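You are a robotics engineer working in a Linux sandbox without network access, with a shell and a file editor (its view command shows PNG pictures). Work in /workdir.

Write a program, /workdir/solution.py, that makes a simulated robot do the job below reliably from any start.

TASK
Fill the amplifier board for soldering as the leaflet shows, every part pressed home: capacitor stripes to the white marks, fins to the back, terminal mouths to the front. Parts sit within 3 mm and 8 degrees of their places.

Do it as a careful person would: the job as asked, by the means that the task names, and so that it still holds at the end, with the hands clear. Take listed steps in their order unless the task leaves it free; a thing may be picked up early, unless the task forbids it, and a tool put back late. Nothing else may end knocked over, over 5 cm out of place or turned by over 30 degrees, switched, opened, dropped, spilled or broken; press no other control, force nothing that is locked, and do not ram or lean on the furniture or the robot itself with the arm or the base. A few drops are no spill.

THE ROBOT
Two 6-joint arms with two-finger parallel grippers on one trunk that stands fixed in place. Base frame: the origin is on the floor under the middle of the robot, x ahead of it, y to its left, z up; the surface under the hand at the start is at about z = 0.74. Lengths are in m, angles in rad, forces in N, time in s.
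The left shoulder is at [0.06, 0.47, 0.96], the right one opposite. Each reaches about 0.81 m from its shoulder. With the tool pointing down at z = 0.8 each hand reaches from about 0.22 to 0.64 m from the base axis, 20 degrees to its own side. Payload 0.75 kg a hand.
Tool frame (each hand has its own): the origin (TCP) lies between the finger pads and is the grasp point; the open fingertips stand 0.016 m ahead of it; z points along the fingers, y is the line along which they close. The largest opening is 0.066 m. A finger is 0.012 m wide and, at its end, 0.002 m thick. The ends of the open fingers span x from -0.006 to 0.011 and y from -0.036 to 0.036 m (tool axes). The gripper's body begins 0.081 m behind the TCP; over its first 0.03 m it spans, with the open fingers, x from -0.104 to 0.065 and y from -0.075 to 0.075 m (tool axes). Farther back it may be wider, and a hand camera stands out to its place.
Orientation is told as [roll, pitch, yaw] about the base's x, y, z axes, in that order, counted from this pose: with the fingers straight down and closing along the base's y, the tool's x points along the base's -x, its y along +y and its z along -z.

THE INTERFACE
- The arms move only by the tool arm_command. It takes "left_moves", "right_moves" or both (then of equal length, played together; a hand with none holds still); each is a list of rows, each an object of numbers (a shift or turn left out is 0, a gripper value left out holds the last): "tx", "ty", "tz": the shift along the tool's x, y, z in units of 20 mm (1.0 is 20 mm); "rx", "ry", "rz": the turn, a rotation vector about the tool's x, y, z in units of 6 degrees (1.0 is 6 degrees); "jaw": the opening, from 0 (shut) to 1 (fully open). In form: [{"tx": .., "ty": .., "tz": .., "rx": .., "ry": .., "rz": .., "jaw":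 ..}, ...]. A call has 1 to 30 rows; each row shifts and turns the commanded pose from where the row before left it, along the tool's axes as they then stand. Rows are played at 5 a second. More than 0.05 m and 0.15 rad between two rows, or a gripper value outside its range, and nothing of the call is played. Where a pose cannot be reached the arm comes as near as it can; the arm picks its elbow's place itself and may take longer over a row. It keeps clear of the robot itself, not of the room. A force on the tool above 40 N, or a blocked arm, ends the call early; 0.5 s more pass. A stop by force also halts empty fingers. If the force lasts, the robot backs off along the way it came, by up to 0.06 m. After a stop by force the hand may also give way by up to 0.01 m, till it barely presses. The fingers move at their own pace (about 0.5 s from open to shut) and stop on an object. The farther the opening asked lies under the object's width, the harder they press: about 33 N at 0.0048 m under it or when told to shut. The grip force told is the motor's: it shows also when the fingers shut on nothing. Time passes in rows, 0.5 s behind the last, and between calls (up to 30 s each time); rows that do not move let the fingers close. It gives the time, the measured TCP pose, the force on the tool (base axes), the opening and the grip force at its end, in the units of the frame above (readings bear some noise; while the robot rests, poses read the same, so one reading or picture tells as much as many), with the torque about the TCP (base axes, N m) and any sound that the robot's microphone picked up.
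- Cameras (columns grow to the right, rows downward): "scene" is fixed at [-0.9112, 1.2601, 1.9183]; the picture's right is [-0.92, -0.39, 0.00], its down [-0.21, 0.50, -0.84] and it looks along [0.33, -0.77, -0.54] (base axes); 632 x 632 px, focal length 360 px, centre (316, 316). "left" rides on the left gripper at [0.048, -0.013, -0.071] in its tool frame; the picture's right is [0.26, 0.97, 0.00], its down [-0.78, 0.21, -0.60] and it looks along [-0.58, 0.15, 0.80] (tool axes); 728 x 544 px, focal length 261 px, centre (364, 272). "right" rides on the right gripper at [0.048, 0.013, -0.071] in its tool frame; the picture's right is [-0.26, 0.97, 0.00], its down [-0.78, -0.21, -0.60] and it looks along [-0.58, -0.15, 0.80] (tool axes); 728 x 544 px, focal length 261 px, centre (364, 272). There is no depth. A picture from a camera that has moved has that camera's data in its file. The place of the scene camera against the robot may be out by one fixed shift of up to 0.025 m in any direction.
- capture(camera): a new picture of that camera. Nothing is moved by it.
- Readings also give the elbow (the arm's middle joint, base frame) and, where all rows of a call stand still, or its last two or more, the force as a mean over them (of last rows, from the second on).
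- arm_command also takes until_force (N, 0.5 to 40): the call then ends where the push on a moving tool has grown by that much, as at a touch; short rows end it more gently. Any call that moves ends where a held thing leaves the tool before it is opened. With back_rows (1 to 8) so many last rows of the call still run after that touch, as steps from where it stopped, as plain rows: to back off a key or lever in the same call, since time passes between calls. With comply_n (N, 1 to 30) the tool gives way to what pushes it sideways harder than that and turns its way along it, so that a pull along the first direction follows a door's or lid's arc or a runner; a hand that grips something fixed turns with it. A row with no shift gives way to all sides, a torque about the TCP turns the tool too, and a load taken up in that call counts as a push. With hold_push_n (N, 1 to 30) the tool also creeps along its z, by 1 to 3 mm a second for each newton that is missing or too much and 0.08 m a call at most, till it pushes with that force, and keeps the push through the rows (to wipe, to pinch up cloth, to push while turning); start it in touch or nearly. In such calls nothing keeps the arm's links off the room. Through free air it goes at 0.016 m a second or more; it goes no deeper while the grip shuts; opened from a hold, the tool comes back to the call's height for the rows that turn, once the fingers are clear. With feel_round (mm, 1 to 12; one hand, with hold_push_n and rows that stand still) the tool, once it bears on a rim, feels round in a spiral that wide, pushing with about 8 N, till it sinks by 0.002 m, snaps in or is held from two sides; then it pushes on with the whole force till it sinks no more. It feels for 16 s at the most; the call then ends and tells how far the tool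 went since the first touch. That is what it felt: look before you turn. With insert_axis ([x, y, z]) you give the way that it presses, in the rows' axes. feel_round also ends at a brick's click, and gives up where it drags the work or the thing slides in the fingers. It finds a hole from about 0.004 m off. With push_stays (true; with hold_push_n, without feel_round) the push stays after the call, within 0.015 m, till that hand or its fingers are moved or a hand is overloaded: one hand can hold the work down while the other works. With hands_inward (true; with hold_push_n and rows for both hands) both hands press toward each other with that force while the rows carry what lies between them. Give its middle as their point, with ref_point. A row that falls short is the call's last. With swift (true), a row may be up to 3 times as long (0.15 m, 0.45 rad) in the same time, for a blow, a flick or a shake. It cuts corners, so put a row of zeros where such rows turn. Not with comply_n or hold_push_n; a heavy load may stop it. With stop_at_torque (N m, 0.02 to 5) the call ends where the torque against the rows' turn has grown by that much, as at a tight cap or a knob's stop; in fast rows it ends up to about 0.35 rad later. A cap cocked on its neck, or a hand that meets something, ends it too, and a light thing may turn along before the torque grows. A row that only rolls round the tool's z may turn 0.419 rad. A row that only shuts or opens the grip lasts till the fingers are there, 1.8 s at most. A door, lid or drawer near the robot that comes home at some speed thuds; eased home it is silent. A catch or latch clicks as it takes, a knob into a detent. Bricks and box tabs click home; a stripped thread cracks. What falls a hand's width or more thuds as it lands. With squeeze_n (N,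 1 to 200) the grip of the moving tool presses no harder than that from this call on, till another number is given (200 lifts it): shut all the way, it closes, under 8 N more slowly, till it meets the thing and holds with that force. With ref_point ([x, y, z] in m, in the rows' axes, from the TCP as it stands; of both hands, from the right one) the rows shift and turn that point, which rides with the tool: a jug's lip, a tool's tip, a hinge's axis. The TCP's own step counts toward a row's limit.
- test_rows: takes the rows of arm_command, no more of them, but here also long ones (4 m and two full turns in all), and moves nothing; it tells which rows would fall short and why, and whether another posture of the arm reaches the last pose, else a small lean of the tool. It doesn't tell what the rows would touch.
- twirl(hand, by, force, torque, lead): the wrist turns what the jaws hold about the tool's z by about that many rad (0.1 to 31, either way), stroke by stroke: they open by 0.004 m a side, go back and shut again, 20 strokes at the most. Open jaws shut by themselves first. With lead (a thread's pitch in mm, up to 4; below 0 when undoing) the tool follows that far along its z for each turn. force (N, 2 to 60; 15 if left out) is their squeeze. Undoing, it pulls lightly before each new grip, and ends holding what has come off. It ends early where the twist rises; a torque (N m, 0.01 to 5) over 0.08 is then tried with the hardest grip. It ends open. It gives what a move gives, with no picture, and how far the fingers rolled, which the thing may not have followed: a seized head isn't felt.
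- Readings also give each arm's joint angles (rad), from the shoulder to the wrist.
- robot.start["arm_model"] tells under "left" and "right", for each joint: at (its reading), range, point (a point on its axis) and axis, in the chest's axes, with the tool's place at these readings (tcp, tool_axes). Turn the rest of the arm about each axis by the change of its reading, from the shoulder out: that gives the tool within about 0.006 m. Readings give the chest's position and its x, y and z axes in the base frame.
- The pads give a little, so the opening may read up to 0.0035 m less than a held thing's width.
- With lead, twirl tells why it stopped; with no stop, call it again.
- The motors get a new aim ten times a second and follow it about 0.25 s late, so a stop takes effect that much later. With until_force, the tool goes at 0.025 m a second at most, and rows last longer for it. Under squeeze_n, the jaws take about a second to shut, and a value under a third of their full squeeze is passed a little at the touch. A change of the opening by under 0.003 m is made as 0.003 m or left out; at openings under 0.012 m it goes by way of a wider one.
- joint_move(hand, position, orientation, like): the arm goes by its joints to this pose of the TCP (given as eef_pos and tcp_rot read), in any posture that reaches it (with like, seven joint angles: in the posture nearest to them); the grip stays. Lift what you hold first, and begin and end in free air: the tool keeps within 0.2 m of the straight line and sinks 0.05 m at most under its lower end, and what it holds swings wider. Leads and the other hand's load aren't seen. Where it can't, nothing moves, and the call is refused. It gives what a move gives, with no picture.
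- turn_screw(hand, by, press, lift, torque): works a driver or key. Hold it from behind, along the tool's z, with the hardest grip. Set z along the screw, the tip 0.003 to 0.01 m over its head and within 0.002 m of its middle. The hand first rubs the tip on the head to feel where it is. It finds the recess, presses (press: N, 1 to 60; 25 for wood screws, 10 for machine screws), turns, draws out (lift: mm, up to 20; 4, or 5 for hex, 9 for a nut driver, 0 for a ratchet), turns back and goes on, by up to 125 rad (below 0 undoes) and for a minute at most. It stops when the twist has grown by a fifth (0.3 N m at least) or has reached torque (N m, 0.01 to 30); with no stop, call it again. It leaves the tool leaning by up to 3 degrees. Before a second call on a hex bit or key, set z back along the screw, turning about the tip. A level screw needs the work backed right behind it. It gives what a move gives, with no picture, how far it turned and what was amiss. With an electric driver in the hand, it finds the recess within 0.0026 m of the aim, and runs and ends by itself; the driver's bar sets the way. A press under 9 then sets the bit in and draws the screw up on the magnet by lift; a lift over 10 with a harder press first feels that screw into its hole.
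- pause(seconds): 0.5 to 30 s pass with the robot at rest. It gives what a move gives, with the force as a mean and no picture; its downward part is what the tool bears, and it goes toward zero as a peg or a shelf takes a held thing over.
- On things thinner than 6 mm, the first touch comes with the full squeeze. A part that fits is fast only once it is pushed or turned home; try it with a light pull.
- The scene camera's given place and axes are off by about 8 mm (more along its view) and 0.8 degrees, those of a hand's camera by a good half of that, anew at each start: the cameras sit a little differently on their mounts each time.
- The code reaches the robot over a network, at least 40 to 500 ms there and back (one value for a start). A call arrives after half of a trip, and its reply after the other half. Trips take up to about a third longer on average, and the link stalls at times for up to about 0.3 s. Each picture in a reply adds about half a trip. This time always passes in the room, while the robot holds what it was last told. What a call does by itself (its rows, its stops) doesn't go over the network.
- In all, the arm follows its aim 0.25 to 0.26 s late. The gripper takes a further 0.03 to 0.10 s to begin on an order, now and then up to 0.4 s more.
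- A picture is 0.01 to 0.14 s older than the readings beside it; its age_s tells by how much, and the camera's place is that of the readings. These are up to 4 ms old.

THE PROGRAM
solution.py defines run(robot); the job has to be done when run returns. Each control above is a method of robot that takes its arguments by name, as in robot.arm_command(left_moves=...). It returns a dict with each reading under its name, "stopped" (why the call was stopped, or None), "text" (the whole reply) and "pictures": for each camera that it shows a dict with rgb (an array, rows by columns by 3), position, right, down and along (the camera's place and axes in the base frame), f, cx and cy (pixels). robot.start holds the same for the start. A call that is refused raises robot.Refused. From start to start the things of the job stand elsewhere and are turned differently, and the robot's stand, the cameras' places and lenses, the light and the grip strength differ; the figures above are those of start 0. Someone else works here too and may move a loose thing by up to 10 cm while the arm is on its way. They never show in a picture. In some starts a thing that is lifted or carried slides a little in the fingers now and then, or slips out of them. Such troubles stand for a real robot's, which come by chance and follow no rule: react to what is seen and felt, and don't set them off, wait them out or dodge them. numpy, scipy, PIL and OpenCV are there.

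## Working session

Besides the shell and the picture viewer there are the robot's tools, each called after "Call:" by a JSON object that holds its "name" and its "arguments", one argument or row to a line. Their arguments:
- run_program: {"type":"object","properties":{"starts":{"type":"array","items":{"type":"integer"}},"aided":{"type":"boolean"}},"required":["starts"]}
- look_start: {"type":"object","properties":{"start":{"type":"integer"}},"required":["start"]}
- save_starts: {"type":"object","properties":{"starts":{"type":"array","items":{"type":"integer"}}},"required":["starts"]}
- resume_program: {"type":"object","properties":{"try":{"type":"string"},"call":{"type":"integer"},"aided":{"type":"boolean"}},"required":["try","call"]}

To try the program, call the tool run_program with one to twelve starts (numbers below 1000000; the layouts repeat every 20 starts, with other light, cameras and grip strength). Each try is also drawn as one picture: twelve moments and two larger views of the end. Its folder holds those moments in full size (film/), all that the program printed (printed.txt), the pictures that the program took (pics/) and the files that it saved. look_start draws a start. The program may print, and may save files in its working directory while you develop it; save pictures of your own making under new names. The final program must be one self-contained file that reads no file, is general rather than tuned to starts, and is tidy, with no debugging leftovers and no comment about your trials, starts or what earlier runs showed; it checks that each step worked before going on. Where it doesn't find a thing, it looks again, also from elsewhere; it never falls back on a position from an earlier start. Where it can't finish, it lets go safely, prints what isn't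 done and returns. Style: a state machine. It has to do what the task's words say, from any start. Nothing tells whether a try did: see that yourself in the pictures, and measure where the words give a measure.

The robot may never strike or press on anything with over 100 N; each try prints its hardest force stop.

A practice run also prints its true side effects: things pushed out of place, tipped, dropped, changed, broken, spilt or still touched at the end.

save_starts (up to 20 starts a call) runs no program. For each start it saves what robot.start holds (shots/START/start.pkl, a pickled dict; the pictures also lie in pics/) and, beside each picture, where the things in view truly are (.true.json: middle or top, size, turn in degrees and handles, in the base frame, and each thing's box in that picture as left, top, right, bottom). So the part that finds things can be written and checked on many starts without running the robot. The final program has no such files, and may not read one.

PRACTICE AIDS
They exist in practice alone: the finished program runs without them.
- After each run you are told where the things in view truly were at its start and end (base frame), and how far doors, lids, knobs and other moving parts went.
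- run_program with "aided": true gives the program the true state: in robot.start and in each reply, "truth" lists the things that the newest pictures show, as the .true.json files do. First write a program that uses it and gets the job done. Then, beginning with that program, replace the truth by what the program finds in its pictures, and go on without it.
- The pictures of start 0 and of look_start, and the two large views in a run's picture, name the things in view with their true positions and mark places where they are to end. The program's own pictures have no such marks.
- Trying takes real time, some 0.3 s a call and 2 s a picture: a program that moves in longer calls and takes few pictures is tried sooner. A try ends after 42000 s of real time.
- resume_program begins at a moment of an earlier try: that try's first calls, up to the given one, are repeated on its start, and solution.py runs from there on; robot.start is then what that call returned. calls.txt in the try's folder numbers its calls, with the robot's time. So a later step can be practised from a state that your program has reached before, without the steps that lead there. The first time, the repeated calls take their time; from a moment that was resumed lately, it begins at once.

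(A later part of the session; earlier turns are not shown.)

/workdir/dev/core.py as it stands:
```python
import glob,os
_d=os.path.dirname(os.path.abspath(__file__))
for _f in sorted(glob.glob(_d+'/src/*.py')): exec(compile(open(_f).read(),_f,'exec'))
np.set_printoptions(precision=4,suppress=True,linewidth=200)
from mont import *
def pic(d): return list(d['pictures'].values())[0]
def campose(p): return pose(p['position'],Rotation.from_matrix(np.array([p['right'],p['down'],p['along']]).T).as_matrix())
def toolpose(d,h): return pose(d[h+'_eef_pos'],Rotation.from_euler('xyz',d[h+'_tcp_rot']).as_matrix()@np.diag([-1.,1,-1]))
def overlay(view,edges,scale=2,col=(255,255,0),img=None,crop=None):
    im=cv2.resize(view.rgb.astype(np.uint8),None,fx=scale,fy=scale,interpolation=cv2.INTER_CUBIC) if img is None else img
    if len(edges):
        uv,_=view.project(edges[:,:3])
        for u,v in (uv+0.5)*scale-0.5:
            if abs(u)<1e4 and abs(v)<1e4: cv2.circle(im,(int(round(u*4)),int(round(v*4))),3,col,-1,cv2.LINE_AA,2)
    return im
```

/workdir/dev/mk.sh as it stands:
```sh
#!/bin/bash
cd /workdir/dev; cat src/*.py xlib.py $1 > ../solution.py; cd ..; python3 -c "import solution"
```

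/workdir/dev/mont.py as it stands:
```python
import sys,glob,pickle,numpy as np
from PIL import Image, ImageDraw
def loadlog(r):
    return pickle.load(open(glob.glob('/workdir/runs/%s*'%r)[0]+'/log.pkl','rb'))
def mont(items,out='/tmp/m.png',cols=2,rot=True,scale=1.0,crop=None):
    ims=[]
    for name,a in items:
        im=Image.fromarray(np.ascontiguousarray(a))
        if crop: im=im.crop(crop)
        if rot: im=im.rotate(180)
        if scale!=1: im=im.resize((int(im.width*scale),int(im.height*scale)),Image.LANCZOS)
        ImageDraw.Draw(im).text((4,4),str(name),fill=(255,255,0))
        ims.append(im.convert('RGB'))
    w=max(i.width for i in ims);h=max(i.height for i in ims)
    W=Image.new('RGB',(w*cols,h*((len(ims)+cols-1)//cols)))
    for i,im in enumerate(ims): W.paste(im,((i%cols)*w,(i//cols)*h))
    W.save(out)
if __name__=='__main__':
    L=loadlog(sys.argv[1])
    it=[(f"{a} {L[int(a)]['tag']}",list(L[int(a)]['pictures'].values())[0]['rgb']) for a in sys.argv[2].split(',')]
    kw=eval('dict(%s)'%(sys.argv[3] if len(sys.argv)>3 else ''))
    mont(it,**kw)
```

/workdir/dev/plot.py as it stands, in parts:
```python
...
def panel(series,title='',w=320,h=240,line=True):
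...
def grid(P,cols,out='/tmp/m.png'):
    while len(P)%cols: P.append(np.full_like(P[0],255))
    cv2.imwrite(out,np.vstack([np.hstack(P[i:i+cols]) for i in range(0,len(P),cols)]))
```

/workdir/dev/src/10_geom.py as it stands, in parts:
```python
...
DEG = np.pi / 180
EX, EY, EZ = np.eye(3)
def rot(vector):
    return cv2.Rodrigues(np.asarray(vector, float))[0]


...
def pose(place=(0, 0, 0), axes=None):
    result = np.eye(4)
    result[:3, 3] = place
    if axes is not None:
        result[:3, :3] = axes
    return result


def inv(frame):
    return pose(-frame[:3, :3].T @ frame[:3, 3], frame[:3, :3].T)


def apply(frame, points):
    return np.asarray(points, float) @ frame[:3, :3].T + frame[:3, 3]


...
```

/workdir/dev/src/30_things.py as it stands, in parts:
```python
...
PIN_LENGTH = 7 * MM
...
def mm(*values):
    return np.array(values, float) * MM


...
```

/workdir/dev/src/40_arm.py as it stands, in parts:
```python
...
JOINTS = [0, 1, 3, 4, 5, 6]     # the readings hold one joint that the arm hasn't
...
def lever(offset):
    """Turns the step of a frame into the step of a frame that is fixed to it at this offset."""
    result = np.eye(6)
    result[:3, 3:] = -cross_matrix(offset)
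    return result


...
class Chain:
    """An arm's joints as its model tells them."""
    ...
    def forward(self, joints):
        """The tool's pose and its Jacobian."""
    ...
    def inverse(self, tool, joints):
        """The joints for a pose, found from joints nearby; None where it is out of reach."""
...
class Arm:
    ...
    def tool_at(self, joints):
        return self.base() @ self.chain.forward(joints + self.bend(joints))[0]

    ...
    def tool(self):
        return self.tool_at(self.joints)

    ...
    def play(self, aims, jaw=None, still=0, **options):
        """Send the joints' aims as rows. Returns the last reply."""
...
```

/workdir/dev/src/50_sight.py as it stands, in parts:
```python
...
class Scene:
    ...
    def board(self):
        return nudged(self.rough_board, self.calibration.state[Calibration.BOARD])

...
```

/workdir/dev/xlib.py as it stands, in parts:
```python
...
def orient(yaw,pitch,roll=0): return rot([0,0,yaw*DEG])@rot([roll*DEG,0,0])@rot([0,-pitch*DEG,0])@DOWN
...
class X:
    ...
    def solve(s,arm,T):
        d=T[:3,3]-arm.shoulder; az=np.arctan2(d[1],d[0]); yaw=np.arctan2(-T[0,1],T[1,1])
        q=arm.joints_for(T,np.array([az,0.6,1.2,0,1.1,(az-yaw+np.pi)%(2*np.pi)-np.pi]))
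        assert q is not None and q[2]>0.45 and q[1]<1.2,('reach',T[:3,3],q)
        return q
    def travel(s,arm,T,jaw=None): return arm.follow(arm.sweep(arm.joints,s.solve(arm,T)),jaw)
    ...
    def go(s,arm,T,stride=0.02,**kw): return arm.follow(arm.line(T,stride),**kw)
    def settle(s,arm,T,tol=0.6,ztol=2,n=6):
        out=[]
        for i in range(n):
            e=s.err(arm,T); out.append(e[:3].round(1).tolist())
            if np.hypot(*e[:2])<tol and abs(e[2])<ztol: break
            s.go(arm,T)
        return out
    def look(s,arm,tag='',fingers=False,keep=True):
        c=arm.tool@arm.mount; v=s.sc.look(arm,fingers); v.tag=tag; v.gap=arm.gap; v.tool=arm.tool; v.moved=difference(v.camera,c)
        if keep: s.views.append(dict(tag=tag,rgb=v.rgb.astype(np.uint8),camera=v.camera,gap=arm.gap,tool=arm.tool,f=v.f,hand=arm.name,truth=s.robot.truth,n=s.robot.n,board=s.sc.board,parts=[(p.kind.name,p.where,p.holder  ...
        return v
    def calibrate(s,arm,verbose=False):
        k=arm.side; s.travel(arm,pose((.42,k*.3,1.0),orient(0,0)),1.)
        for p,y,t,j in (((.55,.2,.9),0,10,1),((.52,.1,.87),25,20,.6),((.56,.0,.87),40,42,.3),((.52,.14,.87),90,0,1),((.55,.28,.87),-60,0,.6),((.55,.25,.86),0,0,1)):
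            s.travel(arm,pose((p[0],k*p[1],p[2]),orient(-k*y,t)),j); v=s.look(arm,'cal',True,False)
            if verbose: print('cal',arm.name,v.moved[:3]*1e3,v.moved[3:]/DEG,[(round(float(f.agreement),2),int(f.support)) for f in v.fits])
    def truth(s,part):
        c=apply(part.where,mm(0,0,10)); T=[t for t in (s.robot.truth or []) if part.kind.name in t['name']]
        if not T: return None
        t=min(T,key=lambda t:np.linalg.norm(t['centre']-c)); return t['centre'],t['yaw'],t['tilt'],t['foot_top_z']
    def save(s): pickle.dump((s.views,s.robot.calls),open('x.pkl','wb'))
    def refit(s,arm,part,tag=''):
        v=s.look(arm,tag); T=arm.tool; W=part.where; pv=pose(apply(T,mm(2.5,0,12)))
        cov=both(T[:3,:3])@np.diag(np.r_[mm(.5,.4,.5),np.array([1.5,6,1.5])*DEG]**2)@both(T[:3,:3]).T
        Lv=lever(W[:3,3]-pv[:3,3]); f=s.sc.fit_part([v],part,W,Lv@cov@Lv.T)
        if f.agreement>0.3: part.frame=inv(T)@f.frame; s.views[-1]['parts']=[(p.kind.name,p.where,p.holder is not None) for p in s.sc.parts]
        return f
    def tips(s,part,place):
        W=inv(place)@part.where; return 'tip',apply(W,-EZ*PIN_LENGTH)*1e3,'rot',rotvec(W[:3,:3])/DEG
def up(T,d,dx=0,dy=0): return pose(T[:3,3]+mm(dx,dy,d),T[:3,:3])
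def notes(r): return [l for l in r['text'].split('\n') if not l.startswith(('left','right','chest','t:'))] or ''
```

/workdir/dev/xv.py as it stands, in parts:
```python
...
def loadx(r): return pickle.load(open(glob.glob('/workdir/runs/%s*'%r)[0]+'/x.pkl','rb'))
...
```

View /workdir/start0/pics/000_scene.png

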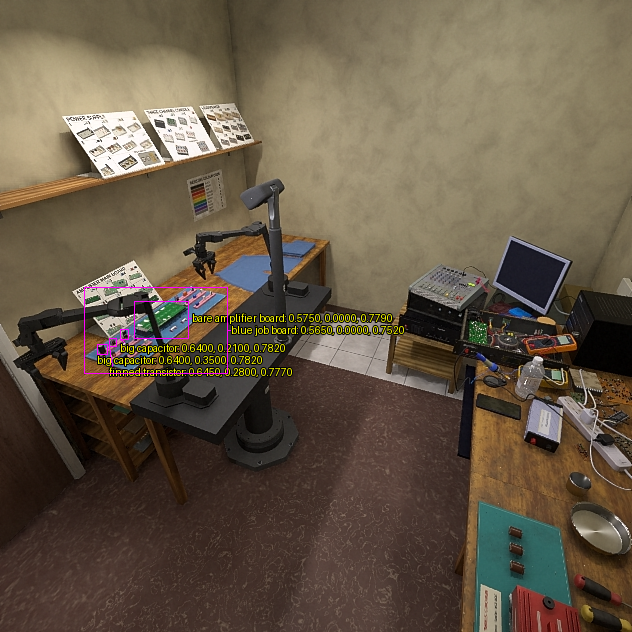

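```bash
cd /workdir/dev; python3 -c "
from PIL import Image
im=Image.open('pcb_ortho.png'); print(im.size); im.thumbnail((1400,900)); im.save('/tmp/m.png')"; cat ../runs/013_start2/printed.txt | cut -c1-260; ls ../runs/013_start2
```

```text
(1700, 751)
(0, 0, 2, 12)
    touch tip [1.31 0.64 1.  ] rot [-0.31 -0.23 -0.06] F [-1.2 -0.5  1.5] (-90.0, 1, [0.793, 0.819]) 41.3 
    felt tip [ 1.3   0.38 -2.03] rot [-1.59  1.37 -0.24] F [-2.77 -3.33  9.05] (-90.0, 3, [0.79, 0.817]) 58.7 ['the right tool went since the first touch: [0.0003, -0.0002, -0.0021]']
    pull0 tip [ 1.21  0.39 -1.7 ] rot [-1.81  1.3  -0.37] F [ -9.  -11.9   8.8] (-90.0, 3, [0.79, 0.817]) 59.7 
    pull5 tip [ 1.28  0.5  -1.52] rot [-1.67  1.07 -0.38] F [ 4.1 -1.2  9.3] (-90.0, 3, [0.79, 0.817]) 60.7 
    pull10 tip [ 1.01  0.3  -1.38] rot [-1.9   1.18 -0.67] F [-2.3 -6.3 -0.4] (-90.0, 3, [0.79, 0.817]) 61.6 
    pull18 tip [-8.95 12.88  3.17] rot [-1.79  2.05  0.64] F [-5.6 -4.2 -1.2] (-88.0, 3, [0.795, 0.822]) 62.6 
(0, 0, 3, 12)
    touch tip [-1.12  3.2  -0.48] rot [ 0.2   0.02 -0.04] F [-6.4 -4.2 16. ] (-89.0, 2, [0.792, 0.818]) 68.6 
    felt tip [-3.66  2.4  -0.97] rot [1.56 4.32 0.95] F [-0.26 -0.5   9.14] (-88.0, 1, [0.792, 0.818]) 85.5 ['the right tool went since the first touch: [-0.0018, -0.0011, -0.0005]']
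    pull0 tip [-3.52  2.59 -1.15] rot [2.31 3.97 1.24] F [ 6.8  3.2 10.8] (-89.0, 2, [0.792, 0.818]) 86.5 
    pull5 tip [-4.54  1.18 -1.59] rot [2.17 3.4  1.41] F [4.6 2.4 7.9] (-89.0, 2, [0.792, 0.818]) 87.5 
    pull10 tip [-8.54 -0.52  7.79] rot [1.6  6.59 1.48] F [ 3.3  2.3 -1. ] (-89.0, 2, [0.8, 0.827]) 88.5 
(1, 1, 3, 20)
    touch tip [ 1.62 -0.76 -1.51] rot [-1.14 -9.6  -0.67] F [-4.  -0.7  9.1] (-90.0, 10, [0.79, 0.818]) 94.8 
    felt tip [ 1.61  0.08 -4.2 ] rot [ -0.42 -10.69  -0.73] F [-1.33 -0.72  9.65] (-90.0, 11, [0.787, 0.815]) 112.0 ['the right tool went since the first touch: [0.0003, 0.0, -0.0023]']
    pull0 tip [ 1.59  0.3  -3.83] rot [ -0.47 -11.45  -0.5 ] F [ 0.9  0.8 13.5] (-90.0, 11, [0.787, 0.815]) 112.9 
    pull5 tip [ 1.15  0.06 -3.  ] rot [ -0.42 -11.87  -0.62] F [ 8.4  5.8 -2.6] (-90.0, 11, [0.787, 0.815]) 113.9 
    pull10 tip [-0.6   0.11 -2.67] rot [ -0.12 -11.62  -0.64] F [ 6.3  4.1 -6. ] (-90.0, 10, [0.787, 0.815]) 114.9 
    pull18 tip [-2.26 -2.46  7.46] rot [ -0.76 -11.15  -0.68] F [ 0.2  0.1 -1.4] (-90.0, 10, [0.798, 0.826]) 115.8 
(-1, -1, 3, 20)
    touch tip [-4.47  0.47  0.09] rot [-0.68  0.48  0.01] F [-7.4 -6.3  6.6] (-89.0, 1, [0.792, 0.818]) 122.2 
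    felt tip [-1.51  0.77 -4.24] rot [-1.59 -2.3  -0.36] F [-0.54 -1.44  9.64] (-90.0, 3, [0.788, 0.814]) 139.2 ['the right tool went since the first touch: [0.0017, 0.0004, -0.0046]']
    pull0 tip [-1.35  0.53 -4.09] rot [-1.79 -2.45 -0.51] F [-4.  -4.4 14.3] (-90.0, 3, [0.788, 0.814]) 140.1 
    pull5 tip [-1.43  0.28 -3.92] rot [-1.94 -2.33 -0.97] F [-5.4 -5.8  1.4] (-90.0, 3, [0.788, 0.814]) 141.1 
    pull10 tip [-1.54  0.19 -3.83] rot [-2.04 -2.32 -1.06] F [-3.4 -2.5  0.7] (-90.0, 3, [0.788, 0.815]) 142.0 
    pull18 tip [-5.78  2.32  1.77] rot [-2.17 -1.24  0.11] F [-5.2 -3.8 -0.2] (-89.0, 2, [0.794, 0.821]) 143.2 
(0, 0, 2, 25)
    touch tip [-1.07 -0.28 -0.23] rot [ 0.3  -0.33  0.4 ] F [-12.   -7.2   6.8] (-89.0, 2, [0.792, 0.818]) 149.4 
    felt tip [-10.83  -4.32  -0.54] rot [-1.25 -0.02  0.74] F [ 2.09  0.95 12.49] (-89.0, 1, [0.792, 0.818]) 156.8 ['the right tool went since the first touch: [-0.0091, -0.0027, -0.001]']
    pull0 tip [-10.73  -4.24  -0.4 ] rot [-1.08 -0.19  0.81] F [-3.  -3.1  9.4] (-89.0, 1, [0.792, 0.818]) 157.8 
    pull5 tip [-15.44  -4.33   3.47] rot [-1.48  0.4   0.94] F [ 5.9  4.5 -2.5] (-88.0, 1, [0.796, 0.822]) 158.7 
calls.txt
film
film.png
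pics
printed.txt
solution.py
x.pkl
```

View /tmp/m.png

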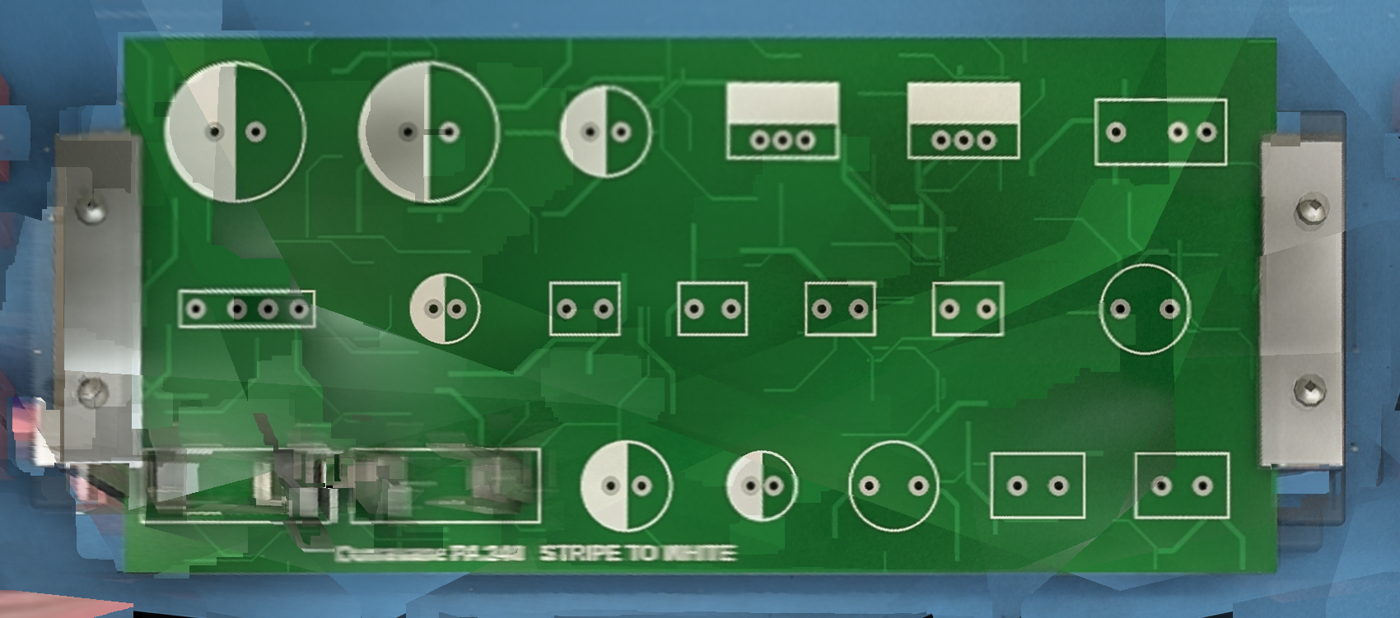

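```bash
cd /workdir/dev; cat st4.py; cat st3.py; python3 - <<'E'
from core import *
import pickle
s=pickle.load(open('../shots/0/start.pkl','rb'))
m=s['arm_model']['right']
for k,v in m.items(): print(k,np.array(v))
print(s['text'][:1500])
E
```

```text
from core import *
from kin import Kin,IDX
am,ch,out=pickle.load(open('../runs/008_start2/id.pkl','rb'))
np.set_printoptions(precision=1)
for h,tags in(('left',('j0','j1')),('right',('j5',))):
    K=Kin({'arm_model':am,'chest position':ch},h); O=[o for o in out if o[0]==h]; c0=O[0][2]; last=O[0][3]['t']
    for k,o in enumerate(O):
        dt=o[3]['t']-last; last=o[3]['t']
        if o[1] not in tags or k%1: continue
        if o[1]=='j1' and k>85 or o[1]=='j0' and k>30 or o[1]=='j5' and k>245: continue
        q=np.array(o[3][h+'_joint angles'])[IDX]; T=toolpose(o[3],h); pc,Rc=K.fk(o[2])
        print(o[1],'%5.0f'%((o[2]-c0).sum()*1e3),((q-c0)*1e3).round().astype(int),(T[:3,3]-pc)*1e3,rotvec(T[:3,:3]@Rc.T)*1e3,o[3][h+'_ft_force'],round(dt,1))
from core import *
from kin import Kin,IDX
from plot import *
am,ch,out=pickle.load(open('../runs/008_start2/id.pkl','rb'))
P=[]
for h in('right','left'):
    K=Kin({'arm_model':am,'chest position':ch},h); O=[o for o in out if o[0]==h]
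    C=np.array([o[2] for o in O]); Qr=np.array([np.array(o[3][h+'_joint angles'])[IDX] for o in O])
    Q=np.array([K.ik(toolpose(o[3],h)[:3,3],toolpose(o[3],h)[:3,:3],o[2]) for o in O])
    print(h,C[0],(Q-Qr).mean(0)*1e3,(Q-Qr).std(0)*1e3); print(((Q-C)[:3]*1e3).round(1))
    tags=np.array([o[1] for o in O])
    P+=[panel([((C[tags=='j%d'%j,j]-C[0,j])*1e3,(Q[tags=='j%d'%j,j]-C[0,j])*1e3),((C[tags=='j%d'%j,j]-C[0,j])*1e3,(Qr[tags=='j%d'%j,j]-C[0,j])*1e3)],'%s j%d meas vs cmd'%(h,j),280) for j in range(6)]
    P+=[panel([(C[:,j]-C[0,j])*1e3,(Q[:,j]-C[0,j])*1e3],'time',280) for j in range(6)]
grid(P,6)
print(O[5][3]['text'])
at [1.0505 0.2487 0.     1.2214 0.0021 1.6951 1.0441]
range [[-3.0543  3.0543]
 [-1.8151  1.2217]
 [ 0.      0.    ]
 [ 0.0349  3.1067]
 [-3.0543  3.0543]
 [-1.8326  2.1991]
 [-3.0543  3.0543]]
point [[ 0.06   -0.47   -0.048 ]
 [ 0.06   -0.47    0.    ]
 [ 0.06   -0.47    0.    ]
 [ 0.1254 -0.3559  0.2761]
 [ 0.2243 -0.1832  0.2962]
 [ 0.2738 -0.0969  0.3063]
 [ 0.2724 -0.0989  0.2016]]
axis [[ 0.      0.      1.    ]
 [-0.8677  0.4971  0.    ]
 [ 0.      0.      0.    ]
 [-0.8677  0.4971  0.    ]
 [ 0.4946  0.8633  0.1005]
 [-0.8678  0.4969  0.002 ]
 [-0.0135 -0.0194 -0.9997]]
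slides [False False False False False False False]
tcp [ 0.2712 -0.1007  0.1066]
tool_axes [[-0.9999 -0.0058  0.0128]
 [-0.0061  0.9998 -0.0193]
 [-0.0127 -0.0194 -0.9997]]
t: 0.0
left_eef_pos: [0.3045, 0.7387, 1.0621]
left_tcp_rot: [-0.019, 0.019, 0.002]
left_ft_force: [-1.1, 0.8, 0.3]
left_moment: [-0.02, -0.02, -0.06]
left_finger_gap: 0.066
left_finger_force: 0.1
left_joint angles: [-0.831, 0.031, 0.0, 1.527, -0.002, 1.611, -0.831]
left_elbow: [0.1061, 0.5209, 1.2582]
right_eef_pos: [0.271, -0.1004, 1.0665]
right_tcp_rot: [-0.019, 0.012, 0.007]
right_ft_force: [-0.5, 0.2, -0.6]
right_moment: [0.0, 0.02, 0.0]
right_finger_gap: 0.066
right_finger_force: 0.0
right_joint angles: [1.051, 0.248, 0.0, 1.222, 0.002, 1.695, 1.044]
right_elbow: [0.126, -0.3561, 1.236]
chest position: [0.0, -0.0002, 0.9599]
chest axes: [[1.0, 0.0004, 0.0], [-0.0004, 1.0, 0.0], [0.0, 0.0, 1.0]]
```

```bash
cd /workdir/dev; cat > kk.py <<'E'
from xv import *
from plot import *
import pickle
s=pickle.load(open('../shots/2/start.pkl','rb'))
ch=Chain(s['arm_model']['right'],np.array(s['chest position']))
D=[];Tq=[]
for r in ('009','010','011'):
    V,C=loadx(r); aim=toolpose(s,'right'); qa=np.array(s['right_joint angles'])[JOINTS]
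    for k,kw,rep in C:
        if k!='arm_command' or 'right_moves' not in kw: continue
        if 'hold_push_n' in kw or rep['stopped']: break
        for row in kw['right_moves']:
            v=np.array([row.get(a,0) for a in('tx','ty','tz','rx','ry','rz')]); aim=aim@pose(v[:3]*.02,rot(v[3:]*6*DEG)); qa=ch.inverse(aim,qa)
        q=ch.inverse(toolpose(rep,'right'),qa); J=ch.forward(q)[1]
        w=np.r_[rep['right_ft_force'],rep['right_moment']]
        D.append(qa-q); Tq.append(-J.T@w)
D=np.array(D);Tq=np.array(Tq); print(len(D))
for j in range(6):
    p=np.polyfit(D[:,j],Tq[:,j],1); print(j,p,np.std(Tq[:,j]-np.polyval(p,D[:,j])))
grid([panel([(D[:,j]*1e3,Tq[:,j])],'j%d'%j,400,320,line=False) for j in range(6)],3)
E
python3 kk.py
```

```text
Traceback (most recent call last):
  File "/workdir/dev/kk.py", line 8, in <module>
    V,C=loadx(r); aim=toolpose(s,'right'); qa=np.array(s['right_joint angles'])[JOINTS]
        ~~~~~^^^
  File "/workdir/dev/xv.py", line 4, in loadx
    def loadx(r): return pickle.load(open(glob.glob('/workdir/runs/%s*'%r)[0]+'/x.pkl','rb'))
                                     ~~~~^^^^^^^^^^^^^^^^^^^^^^^^^^^^^^^^^^^^^^^^^^^^^^^^^^^
FileNotFoundError: [Errno 2] No such file or directory: '/workdir/runs/011_start2/x.pkl'
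```

View /tmp/m.png

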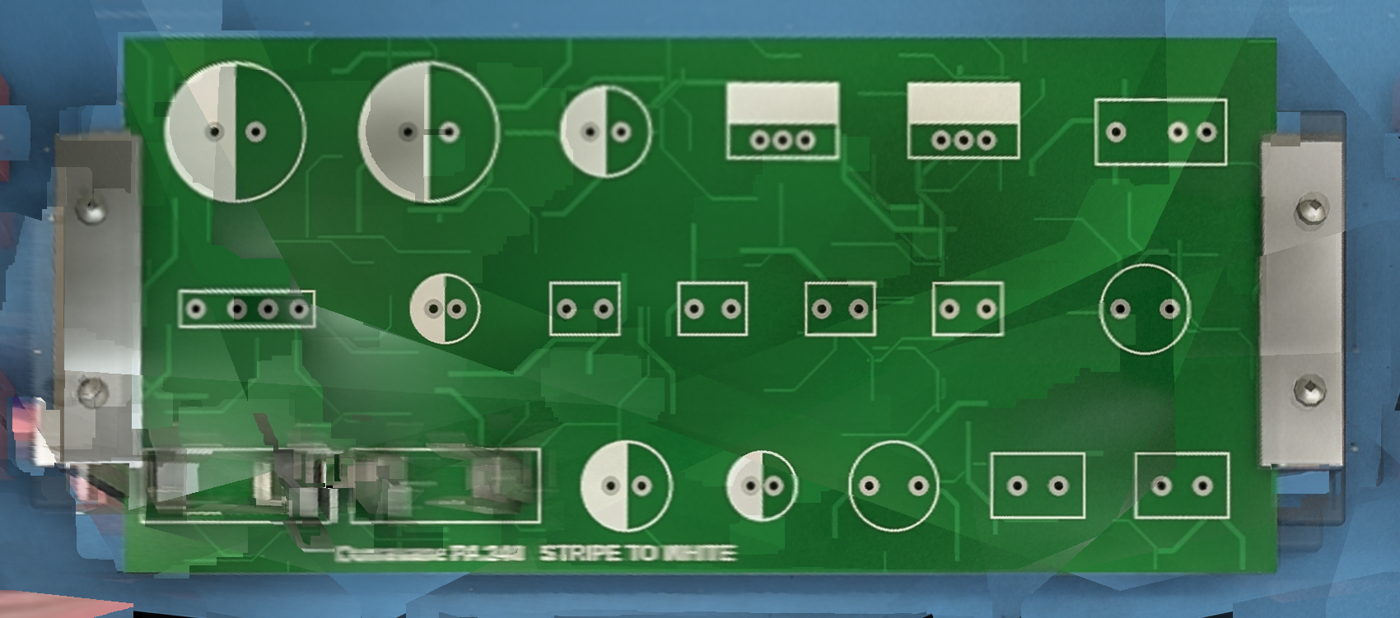

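```bash
cd /workdir/dev; ls ../runs/*/x.pkl; sed -i "s/('009','010','011')/('009','010','012')/" kk.py; python3 kk.py
```

```text
../runs/009_start2/x.pkl
../runs/010_start2/x.pkl
../runs/012_start2/x.pkl
../runs/013_start2/x.pkl
216
0 [24.8888  0.0054] 0.3622752390774745
1 [60.6896  1.6374] 2.4965848293052035
2 [25.5086  0.0848] 1.785832239126859
3 [9.9956 0.0646] 0.136150054848889
4 [-3.9928 -0.2545] 1.2651470262889069
5 [ 4.8681 -0.0134] 0.03173483658577137
```

View /tmp/m.png

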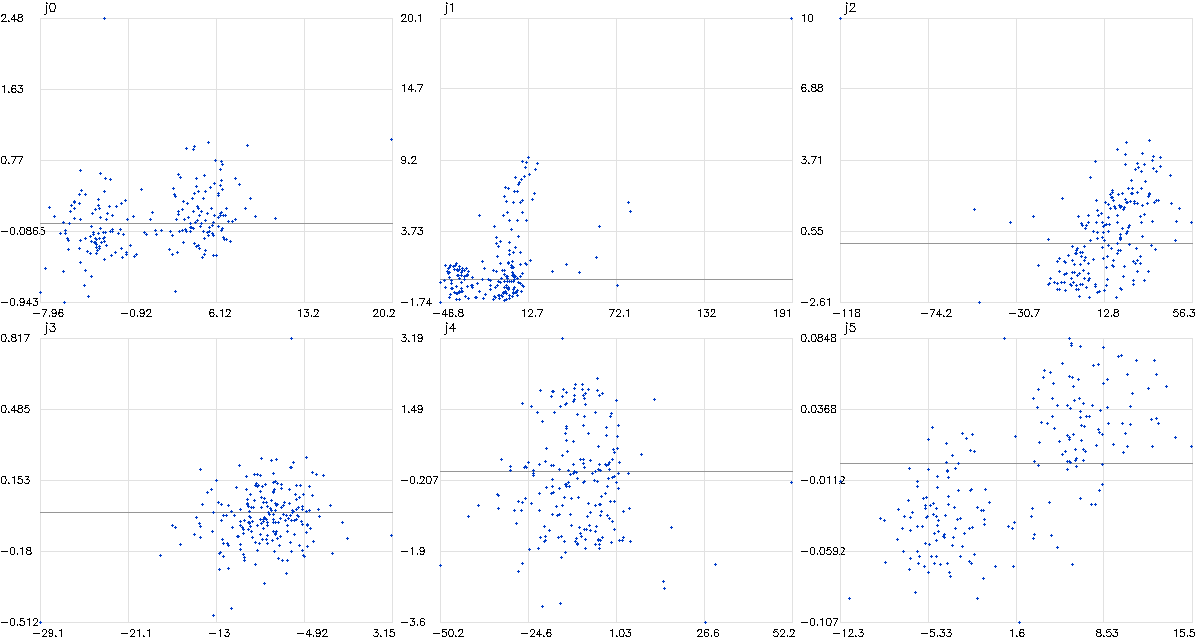

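```bash
cd /workdir/dev; cat >> xlib.py <<'E'
STIFF=np.array([43,330,240,10,38,10.])
def push(x,a,point,F,ref=None,M=(0,0,0),still=0,**kw):
    """aim for a force F (N, base axes) at a point; ref = joints to hold"""
    q=a.joints if ref is None else ref; T=a.tool_at(q); J=lever(point-a.tool[:3,3])@a.chain.forward(q)[1]
    way=np.linalg.solve(J,np.r_[0,0,-1,0,0,0.]); lead=a.lead.mean(0)+np.clip(way/1.0,-1,1)*(a.lead[1]-a.lead[0])/2
    return a.play([q+lead+J.T@np.r_[F,M]/STIFF],still=still,**kw)
def pick(x,a,part,G,jaw=0.55):
    x.travel(a,up(G,40),jaw); x.look(a,'hover'); x.settle(a,up(G,20))
    x.go(a,G,0.006); x.settle(a,G)
    a.play([],0,still=1); part.frame=inv(a.tool)@part.frame; part.holder=a
    x.go(a,up(G,10),0.004); x.go(a,up(G,60),0.01); x.refit(a,part,'lifted'); print('gap',a.gap,a.squeeze)
E
cat > x4.py <<'E'
def run(robot):
    x=X(robot); a=x.R
    try:
        x.travel(x.L,pose((.35,.45,1.0),orient(0,0)))
        x.calibrate(a)
        part=x.part(.49,-.21); G=pose((.49,-.21-.0025,.7645+.021),orient(-90,0))
        pick(x,a,part,G,0.45)
        place=x.sc.board@pose(mm(-43,-117,0)); x.travel(a,up(place@inv(part.frame),40)); x.refit(a,part,'over'); place=x.sc.board@pose(mm(-43,-117,0))
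        def show(t,r,look=True):
            if look: x.refit(a,part,t)
            print('   ',t,*x.tips(part,place),'F',a.force.round(),((a.aim-a.joints-a.lead.mean(0))*1e3).round(),x.truth(part)[1:] if look else '',notes(r))
        for dx,dy in [(0,0),(0,0),(0,0)]:
            S=up(place@inv(part.frame),0,dx,dy)
            x.go(a,up(S,22)); x.settle(a,up(S,13),0.4,2.5,6); r=x.go(a,up(S,7),0.003,learn=False); print((dx,dy)); show('touch',r)
            for F in (3,6,10,14,18,22,26,30):
                r=push(x,a,apply(part.where,-EZ*PIN_LENGTH),-EZ*F); show('F%d'%F,r,F in(6,14,22,30))
                if r['stopped']: break
            for F in (0,-4,-8,-12,-16,-20,-25):
                r=push(x,a,apply(part.where,-EZ*PIN_LENGTH),-EZ*(F-6)); show('F%d'%F,r,False)
                if x.tips(part,place)[1][2]>2: break
    finally: x.save()
E
./mk.sh x4.py
```

```text
(no output)
```

Call:
{"name": "run_program", "arguments": {
  "starts": [2],
  "aided": true
}}

```text
start 2: the program ran to its end; ended at 87 s after 103 calls; force stops 0; side effects: ab term0 is still touched; picture: runs/014_start2/film.png
truly, at the start (base frame, m): big capacitor middle [0.64, 0.21, 0.782], turned -90.0 degrees; big capacitor middle [0.64, 0.35, 0.782], turned 90.0 degrees; medium capacitor middle [0.565, 0.21, 0.777], turned -90.0 degrees; medium capacitor middle [0.64, -0.35, 0.777], turned -90.0 degrees; slim capacitor middle [0.49, 0.28, 0.773], turned 90.0 degrees; cement resistor middle [0.49, 0.21, 0.774], turned -90.0 degrees; cement resistor middle [0.565, 0.28, 0.774], turned -90.0 degrees; copper coil middle [0.565, 0.35, 0.772], turned -90.0 degrees; copper coil middle [0.565, -0.21, 0.772], turned -90.0 degrees; finned transistor middle [0.645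, 0.28, 0.777], turned -90.0 degrees; finned transistor middle [0.645, -0.21, 0.777], turned -90.0 degrees; speaker relay middle [0.64, -0.28, 0.774], turned 90.0 degrees; bridge rectifier middle [0.49, 0.35, 0.772], turned -90.0 degrees; terminal block middle [0.49, -0.21, 0.771], turned -90.0 degrees; terminal block middle [0.565, -0.28, 0.771], turned 90.0 degrees; cartridge fuse middle [0.459, -0.045, 0.764], turned -90.0 degrees
truly, at the end (base frame, m): big capacitor middle [0.64, 0.21, 0.782], turned -90.0 degrees; big capacitor middle [0.64, 0.35, 0.782], turned 90.0 degrees; medium capacitor middle [0.565, 0.21, 0.777], turned -90.0 degrees; medium capacitor middle [0.64, -0.35, 0.777], turned -90.0 degrees; slim capacitor middle [0.49, 0.28, 0.773], turned 90.0 degrees; slim capacitor middle [0.49, -0.35, 0.773], turned -90.0 degrees; cement resistor middle [0.49, 0.21, 0.774], turned -90.0 degrees; cement resistor middle [0.565, 0.28, 0.774], turned -90.0 degrees; cement resistor middle [0.49, -0.28, 0.774], turned -90.0 degrees; copper coil middle [0.565, 0.35, 0.772], turned -90.0 degrees; finned transistor middle [0.645, 0.28, 0.777], turned -90.0 degrees; finned transistor middle [0.645, -0.21, 0.777], turned -90.0 degrees; speaker relay middle [0.64, -0.28, 0.774], turned 90.0 degrees; bridge rectifier middle [0.49, 0.35, 0.772], turned -90.0 degrees; terminal block middle [0.54, -0.122, 0.807], turned -89.0 degrees; cartridge fuse middle [0.459, -0.045, 0.764], turned -90.0 degrees
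34. -12.  -4.  -1.]  
    F22 tip [-0.35 -1.3  -7.29] rot [-1.82 -0.45  1.1 ] F [ 2.  2. 19.] [-4. 64. 24. -9.  8. -1.] (-89.0, 1, [0.785, 0.811]) 
    F26 tip [-0.26 -1.52 -7.35] rot [-2.05 -0.56  1.1 ] F [ 4.  5. 22.] [ -1.  66.  41. -12.  -2.  -2.]  
    F30 tip [-0.42 -1.5  -7.25] rot [-1.78 -0.82  0.9 ] F [-1.  1. 24.] [ -1.  76.  41. -14.   2.   1.] (-89.0, 2, [0.785, 0.811]) 
    F0 tip [-0.48 -2.09 -6.11] rot [-2.   -0.64  0.76] F [-5. -4. -1.] [  0.   6.   9.   4. -14.  -2.]  
    F-4 tip [ 0.21 -2.12 -6.32] rot [-1.88 -0.64  0.65] F [ 1. -0. -7.] [ 1.  1. -3.  3. -2. -1.]  
    F-8 tip [ 2.39 -2.36 -1.65] rot [-1.72 -0.65  0.43] F [-9. -7. -9.] [  4.  -8.  11.   5. -20.   0.]  
    F-12 tip [ 5.18 -2.21  3.89] rot [-1.39 -0.9   0.17] F [ -6.  -6. -10.] [  3. -12.   3.   8. -15.  -1.]  
(0, 0)
    touch tip [-1.94 -1.61 -5.87] rot [-0.26  0.57  0.37] F [12. 11. -8.] [ -5. -35.   8.   4.  -9.  -5.] (-90.0, 1, [0.786, 0.812]) 
    F3 tip [-2.07 -1.32 -6.27] rot [-0.26  0.63  0.54] F [1. 3. 1.] [-0. 28. 14. -4. -6.  2.]  
    F6 tip [-2.13 -1.36 -6.31] rot [-0.24  0.73  0.68] F [-2.  1. -2.] [-0. 38. 11. -8. -2. -1.] (-89.0, 1, [0.786, 0.812]) 
    F10 tip [-2.1  -1.38 -6.38] rot [-0.48  0.52  0.79] F [-4.  0.  0.] [-2. 44. 18. -7. -3. -2.]  
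    F14 tip [-1.69 -1.04 -6.58] rot [-0.65 -0.04  1.15] F [6. 7. 7.] [-3. 51. 21. -8.  1. -0.] (-89.0, 1, [0.786, 0.812]) 
    F18 tip [-1.65 -0.99 -6.67] rot [-0.73 -0.32  1.27] F [ 6.  8. 10.] [ -2.  62.  21. -13.   4.  -1.]  
    F22 tip [-1.76 -1.4  -7.38] rot [-1.21 -0.82  1.12] F [ 1.  3. 11.] [ -4.  72.  18. -10.  11.  -0.] (-89.0, 1, [0.785, 0.811]) 
    F26 tip [-1.75 -1.72 -7.54] rot [-1.46 -1.21  1.25] F [ 1.  4. 14.] [-3. 77. 29. -9.  7. -2.]  
    F30 tip [-1.72 -1.76 -7.34] rot [-1.36 -1.6   1.41] F [ 7.  8. 16.] [ -1.  83.  36. -13.   5.   1.] (-88.0, 2, [0.785, 0.811]) 
    F0 tip [-1.93 -2.75 -6.44] rot [-1.35 -1.59  1.41] F [ 0.  1. -4.] [ 1. 21. -9.  3. -2.  1.]  
    F-4 tip [-1.83 -2.75 -6.34] rot [-1.35 -1.6   1.3 ] F [ 2.  4. -5.] [ 0.  7. -5.  5. -6. -2.]  
    F-8 tip [-0.07 -3.26 -5.42] rot [-0.84 -1.68  1.07] F [  4.   3. -11.] [  5.   4. -14.  -0.   1.   2.]  
    F-12 tip [ 1.69 -3.75 -5.03] rot [-0.68 -1.85  1.01] F [  4.   4. -12.] [  3.  -7. -13.  10.  -5.   1.]  
    F-16 tip [ 2.19 -4.13 -5.09] rot [-0.26 -1.58  0.9 ] F [  1.   1. -12.] [  4. -14. -20.   4.  -8.   4.]  
    F-20 tip [ 8.48 -4.4   2.36] rot [ 0.73 -2.04  0.34] F [  5.   2. -11.] [ 10. -19.  -4.  11. -16.   2.]
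```

```bash
cd /workdir/dev; cat ../runs/014_start2/printed.txt | cut -c1-200; python3 xv.py 014 "range(1,21)" "cols=5,s=2.4"
```

```text
gap 0.0118 33.2
(0, 0)
    touch tip [-0.71  1.87 -1.44] rot [ 3.81  0.03 -0.01] F [3. 2. 8.] [ 3. 18. -0. -2.  5.  0.] (-90.0, 1, [0.792, 0.818]) 
    F3 tip [-0.71  1.87 -1.64] rot [ 3.81  0.03 -0.01] F [3. 2. 9.] [ 0. 21. 10. -4. -2. -1.]  
    F6 tip [-0.63  1.74 -1.6 ] rot [ 3.36 -0.57  0.05] F [-3. -2.  8.] [-3. 28. 11. -1. -0. -2.] (-90.0, 0, [0.792, 0.818]) 
    F10 tip [-0.5   1.74 -1.78] rot [ 3.17 -0.79  0.17] F [ 2.  2. 13.] [-2. 35. 18. -8.  1. -1.]  
    F14 tip [-0.2  -0.05 -4.23] rot [-0.16 -1.36  0.26] F [ 4.  4. 15.] [-2. 37. 22. -8.  3. -1.] (-89.0, 1, [0.788, 0.815]) 
    F18 tip [-0.42 -0.91 -7.44] rot [-0.62 -1.44  0.5 ] F [ 3.  2. 14.] [ -2.  43.  28. -10.   3.   0.]  ['heard: snap']
    F22 tip [-0.27 -0.77 -7.63] rot [-0.9  -1.29  0.25] F [ 4.  4. 20.] [ -2.  54.  36. -12.   2.  -1.] (-89.0, 1, [0.785, 0.811]) 
    F26 tip [-0.17 -0.83 -7.62] rot [-1.03 -1.46  0.25] F [ 4.  4. 24.] [ -1.  64.  37. -14.   4.  -2.]  
    F30 tip [-0.48 -0.74 -7.59] rot [-1.22 -1.51  0.1 ] F [-2. -0. 23.] [ -3.  71.  42. -11.   4.  -5.] (-89.0, 2, [0.785, 0.811]) 
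    F0 tip [-0.53 -1.59 -6.87] rot [-1.33 -1.38  0.1 ] F [-3. -4.  2.] [ 1.  6.  1.  3. -9.  1.]  
    F-4 tip [-0.84 -1.68 -6.67] rot [-1.32 -1.15  0.09] F [-7. -6. -7.] [  1.  -4.  -1.   2. -10.   1.]  
    F-8 tip [-0.65 -1.58 -6.59] rot [-1.11 -0.77 -0.09] F [-0. -1. -6.] [  3. -15.   1.   0. -14.   1.]  
    F-12 tip [-0.17 -1.54 -4.93] rot [-0.89 -0.79 -0.32] F [ -9.  -7. -10.] [  2. -13. -17.   9.  -5.  -2.]  
    F-16 tip [ 3.39 -1.44  1.78] rot [-0.32 -0.83 -0.77] F [-4. -4. -9.] [  7. -25.   5.   9. -24.  -0.]  
    F-20 tip [ 8.69 -0.71 12.99] rot [ 0.79 -1.26 -1.34] F [-9. -9. -9.] [  9. -24.  -1.  13. -21.  -0.]  
(0, 0)
    touch tip [-0.78 -1.04 -4.99] rot [-0.22  0.32  0.33] F [-4. -2. -5.] [-2. 13.  5.  2. -0. -5.] (-90.0, 1, [0.787, 0.813]) 
    F3 tip [-0.37 -0.74 -5.28] rot [-0.22  0.32  0.32] F [2. 3. 6.] [-0. 22. 16. -4. -4. -1.]  
    F6 tip [-0.62 -0.83 -5.23] rot [-0.48  0.43  0.42] F [-4. -1.  4.] [-0. 30. 15. -7. -4. -1.] (-89.0, 1, [0.787, 0.813]) 
    F10 tip [-0.53 -0.83 -5.41] rot [-0.67  0.27  0.59] F [-5. -2.  8.] [-2. 38. 19. -8. -1. -0.]  
    F14 tip [-0.38 -0.88 -5.57] rot [-0.96  0.06  0.82] F [-3. -0. 12.] [-2. 44. 27. -9. -3. -0.] (-89.0, 1, [0.786, 0.813]) 
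    F18 tip [-0.52 -1.3  -7.4 ] rot [-1.37  0.03  0.98] F [-4. -1. 14.] [ -2.  47.  34. -12.  -4.  -1.]  
    F22 tip [-0.35 -1.3  -7.29] rot [-1.82 -0.45  1.1 ] F [ 2.  2. 19.] [-4. 64. 24. -9.  8. -1.] (-89.0, 1, [0.785, 0.811]) 
    F26 tip [-0.26 -1.52 -7.35] rot [-2.05 -0.56  1.1 ] F [ 4.  5. 22.] [ -1.  66.  41. -12.  -2.  -2.]  
    F30 tip [-0.42 -1.5  -7.25] rot [-1.78 -0.82  0.9 ] F [-1.  1. 24.] [ -1.  76.  41. -14.   2.   1.] (-89.0, 2, [0.785, 0.811]) 
    F0 tip [-0.48 -2.09 -6.11] rot [-2.   -0.64  0.76] F [-5. -4. -1.] [  0.   6.   9.   4. -14.  -2.]  
    F-4 tip [ 0.21 -2.12 -6.32] rot [-1.88 -0.64  0.65] F [ 1. -0. -7.] [ 1.  1. -3.  3. -2. -1.]  
    F-8 tip [ 2.39 -2.36 -1.65] rot [-1.72 -0.65  0.43] F [-9. -7. -9.] [  4.  -8.  11.   5. -20.   0.]  
    F-12 tip [ 5.18 -2.21  3.89] rot [-1.39 -0.9   0.17] F [ -6.  -6. -10.] [  3. -12.   3.   8. -15.  -1.]  
(0, 0)
    touch tip [-1.94 -1.61 -5.87] rot [-0.26  0.57  0.37] F [12. 11. -8.] [ -5. -35.   8.   4.  -9.  -5.] (-90.0, 1, [0.786, 0.812]) 
    F3 tip [-2.07 -1.32 -6.27] rot [-0.26  0.63  0.54] F [1. 3. 1.] [-0. 28. 14. -4. -6.  2.]  
    F6 tip [-2.13 -1.36 -6.31] rot [-0.24  0.73  0.68] F [-2.  1. -2.] [-0. 38. 11. -8. -2. -1.] (-89.0, 1, [0.786, 0.812]) 
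    F10 tip [-2.1  -1.38 -6.38] rot [-0.48  0.52  0.79] F [-4.  0.  0.] [-2. 44. 18. -7. -3. -2.]  
    F14 tip [-1.69 -1.04 -6.58] rot [-0.65 -0.04  1.15] F [6. 7. 7.] [-3. 51. 21. -8.  1. -0.] (-89.0, 1, [0.786, 0.812]) 
    F18 tip [-1.65 -0.99 -6.67] rot [-0.73 -0.32  1.27] F [ 6.  8. 10.] [ -2.  62.  21. -13.   4.  -1.]  
    F22 tip [-1.76 -1.4  -7.38] rot [-1.21 -0.82  1.12] F [ 1.  3. 11.] [ -4.  72.  18. -10.  11.  -0.] (-89.0, 1, [0.785, 0.811]) 
    F26 tip [-1.75 -1.72 -7.54] rot [-1.46 -1.21  1.25] F [ 1.  4. 14.] [-3. 77. 29. -9.  7. -2.]  
    F30 tip [-1.72 -1.76 -7.34] rot [-1.36 -1.6   1.41] F [ 7.  8. 16.] [ -1.  83.  36. -13.   5.   1.] (-88.0, 2, [0.785, 0.811]) 
    F0 tip [-1.93 -2.75 -6.44] rot [-1.35 -1.59  1.41] F [ 0.  1. -4.] [ 1. 21. -9.  3. -2.  1.]  
    F-4 tip [-1.83 -2.75 -6.34] rot [-1.35 -1.6   1.3 ] F [ 2.  4. -5.] [ 0.  7. -5.  5. -6. -2.]  
    F-8 tip [-0.07 -3.26 -5.42] rot [-0.84 -1.68  1.07] F [  4.   3. -11.] [  5.   4. -14.  -0.   1.   2.]  
    F-12 tip [ 1.69 -3.75 -5.03] rot [-0.68 -1.85  1.01] F [  4.   4. -12.] [  3.  -7. -13.  10.  -5.   1.]  
    F-16 tip [ 2.19 -4.13 -5.09] rot [-0.26 -1.58  0.9 ] F [  1.   1. -12.] [  4. -14. -20.   4.  -8.   4.]  
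    F-20 tip [ 8.48 -4.4   2.36] rot [ 0.73 -2.04  0.34] F [  5.   2. -11.] [ 10. -19.  -4.  11. -16.   2.]  Traceback (most recent call last):
  File "/workdir/dev/xv.py", line 20, in <module>
    cols=kw.pop('cols',4); mont([('%d %s'%(i,V[i]['tag']),zoom(V[i],**kw)) for i in sel],cols=cols,rot=False)
                                             ~^^^
IndexError: list index out of range
```

View /tmp/m.png

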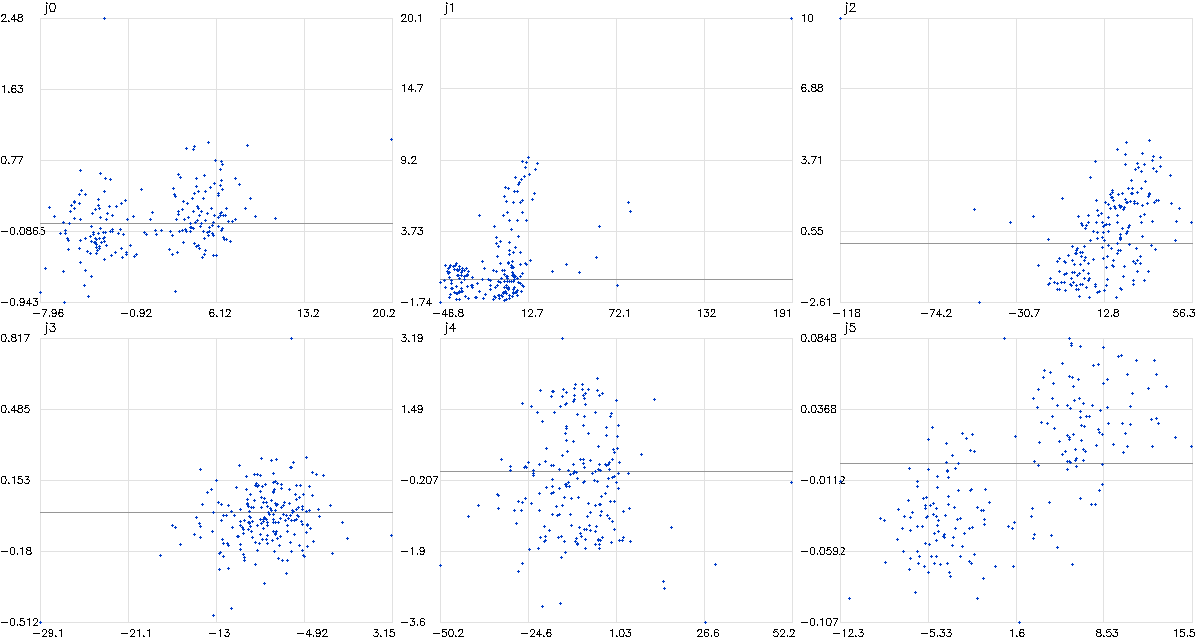

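```bash
cd /workdir/dev; python3 xv.py 014 "range(1,len(V))" "cols=5,s=2.4" && echo ok
```

```text
ok
```

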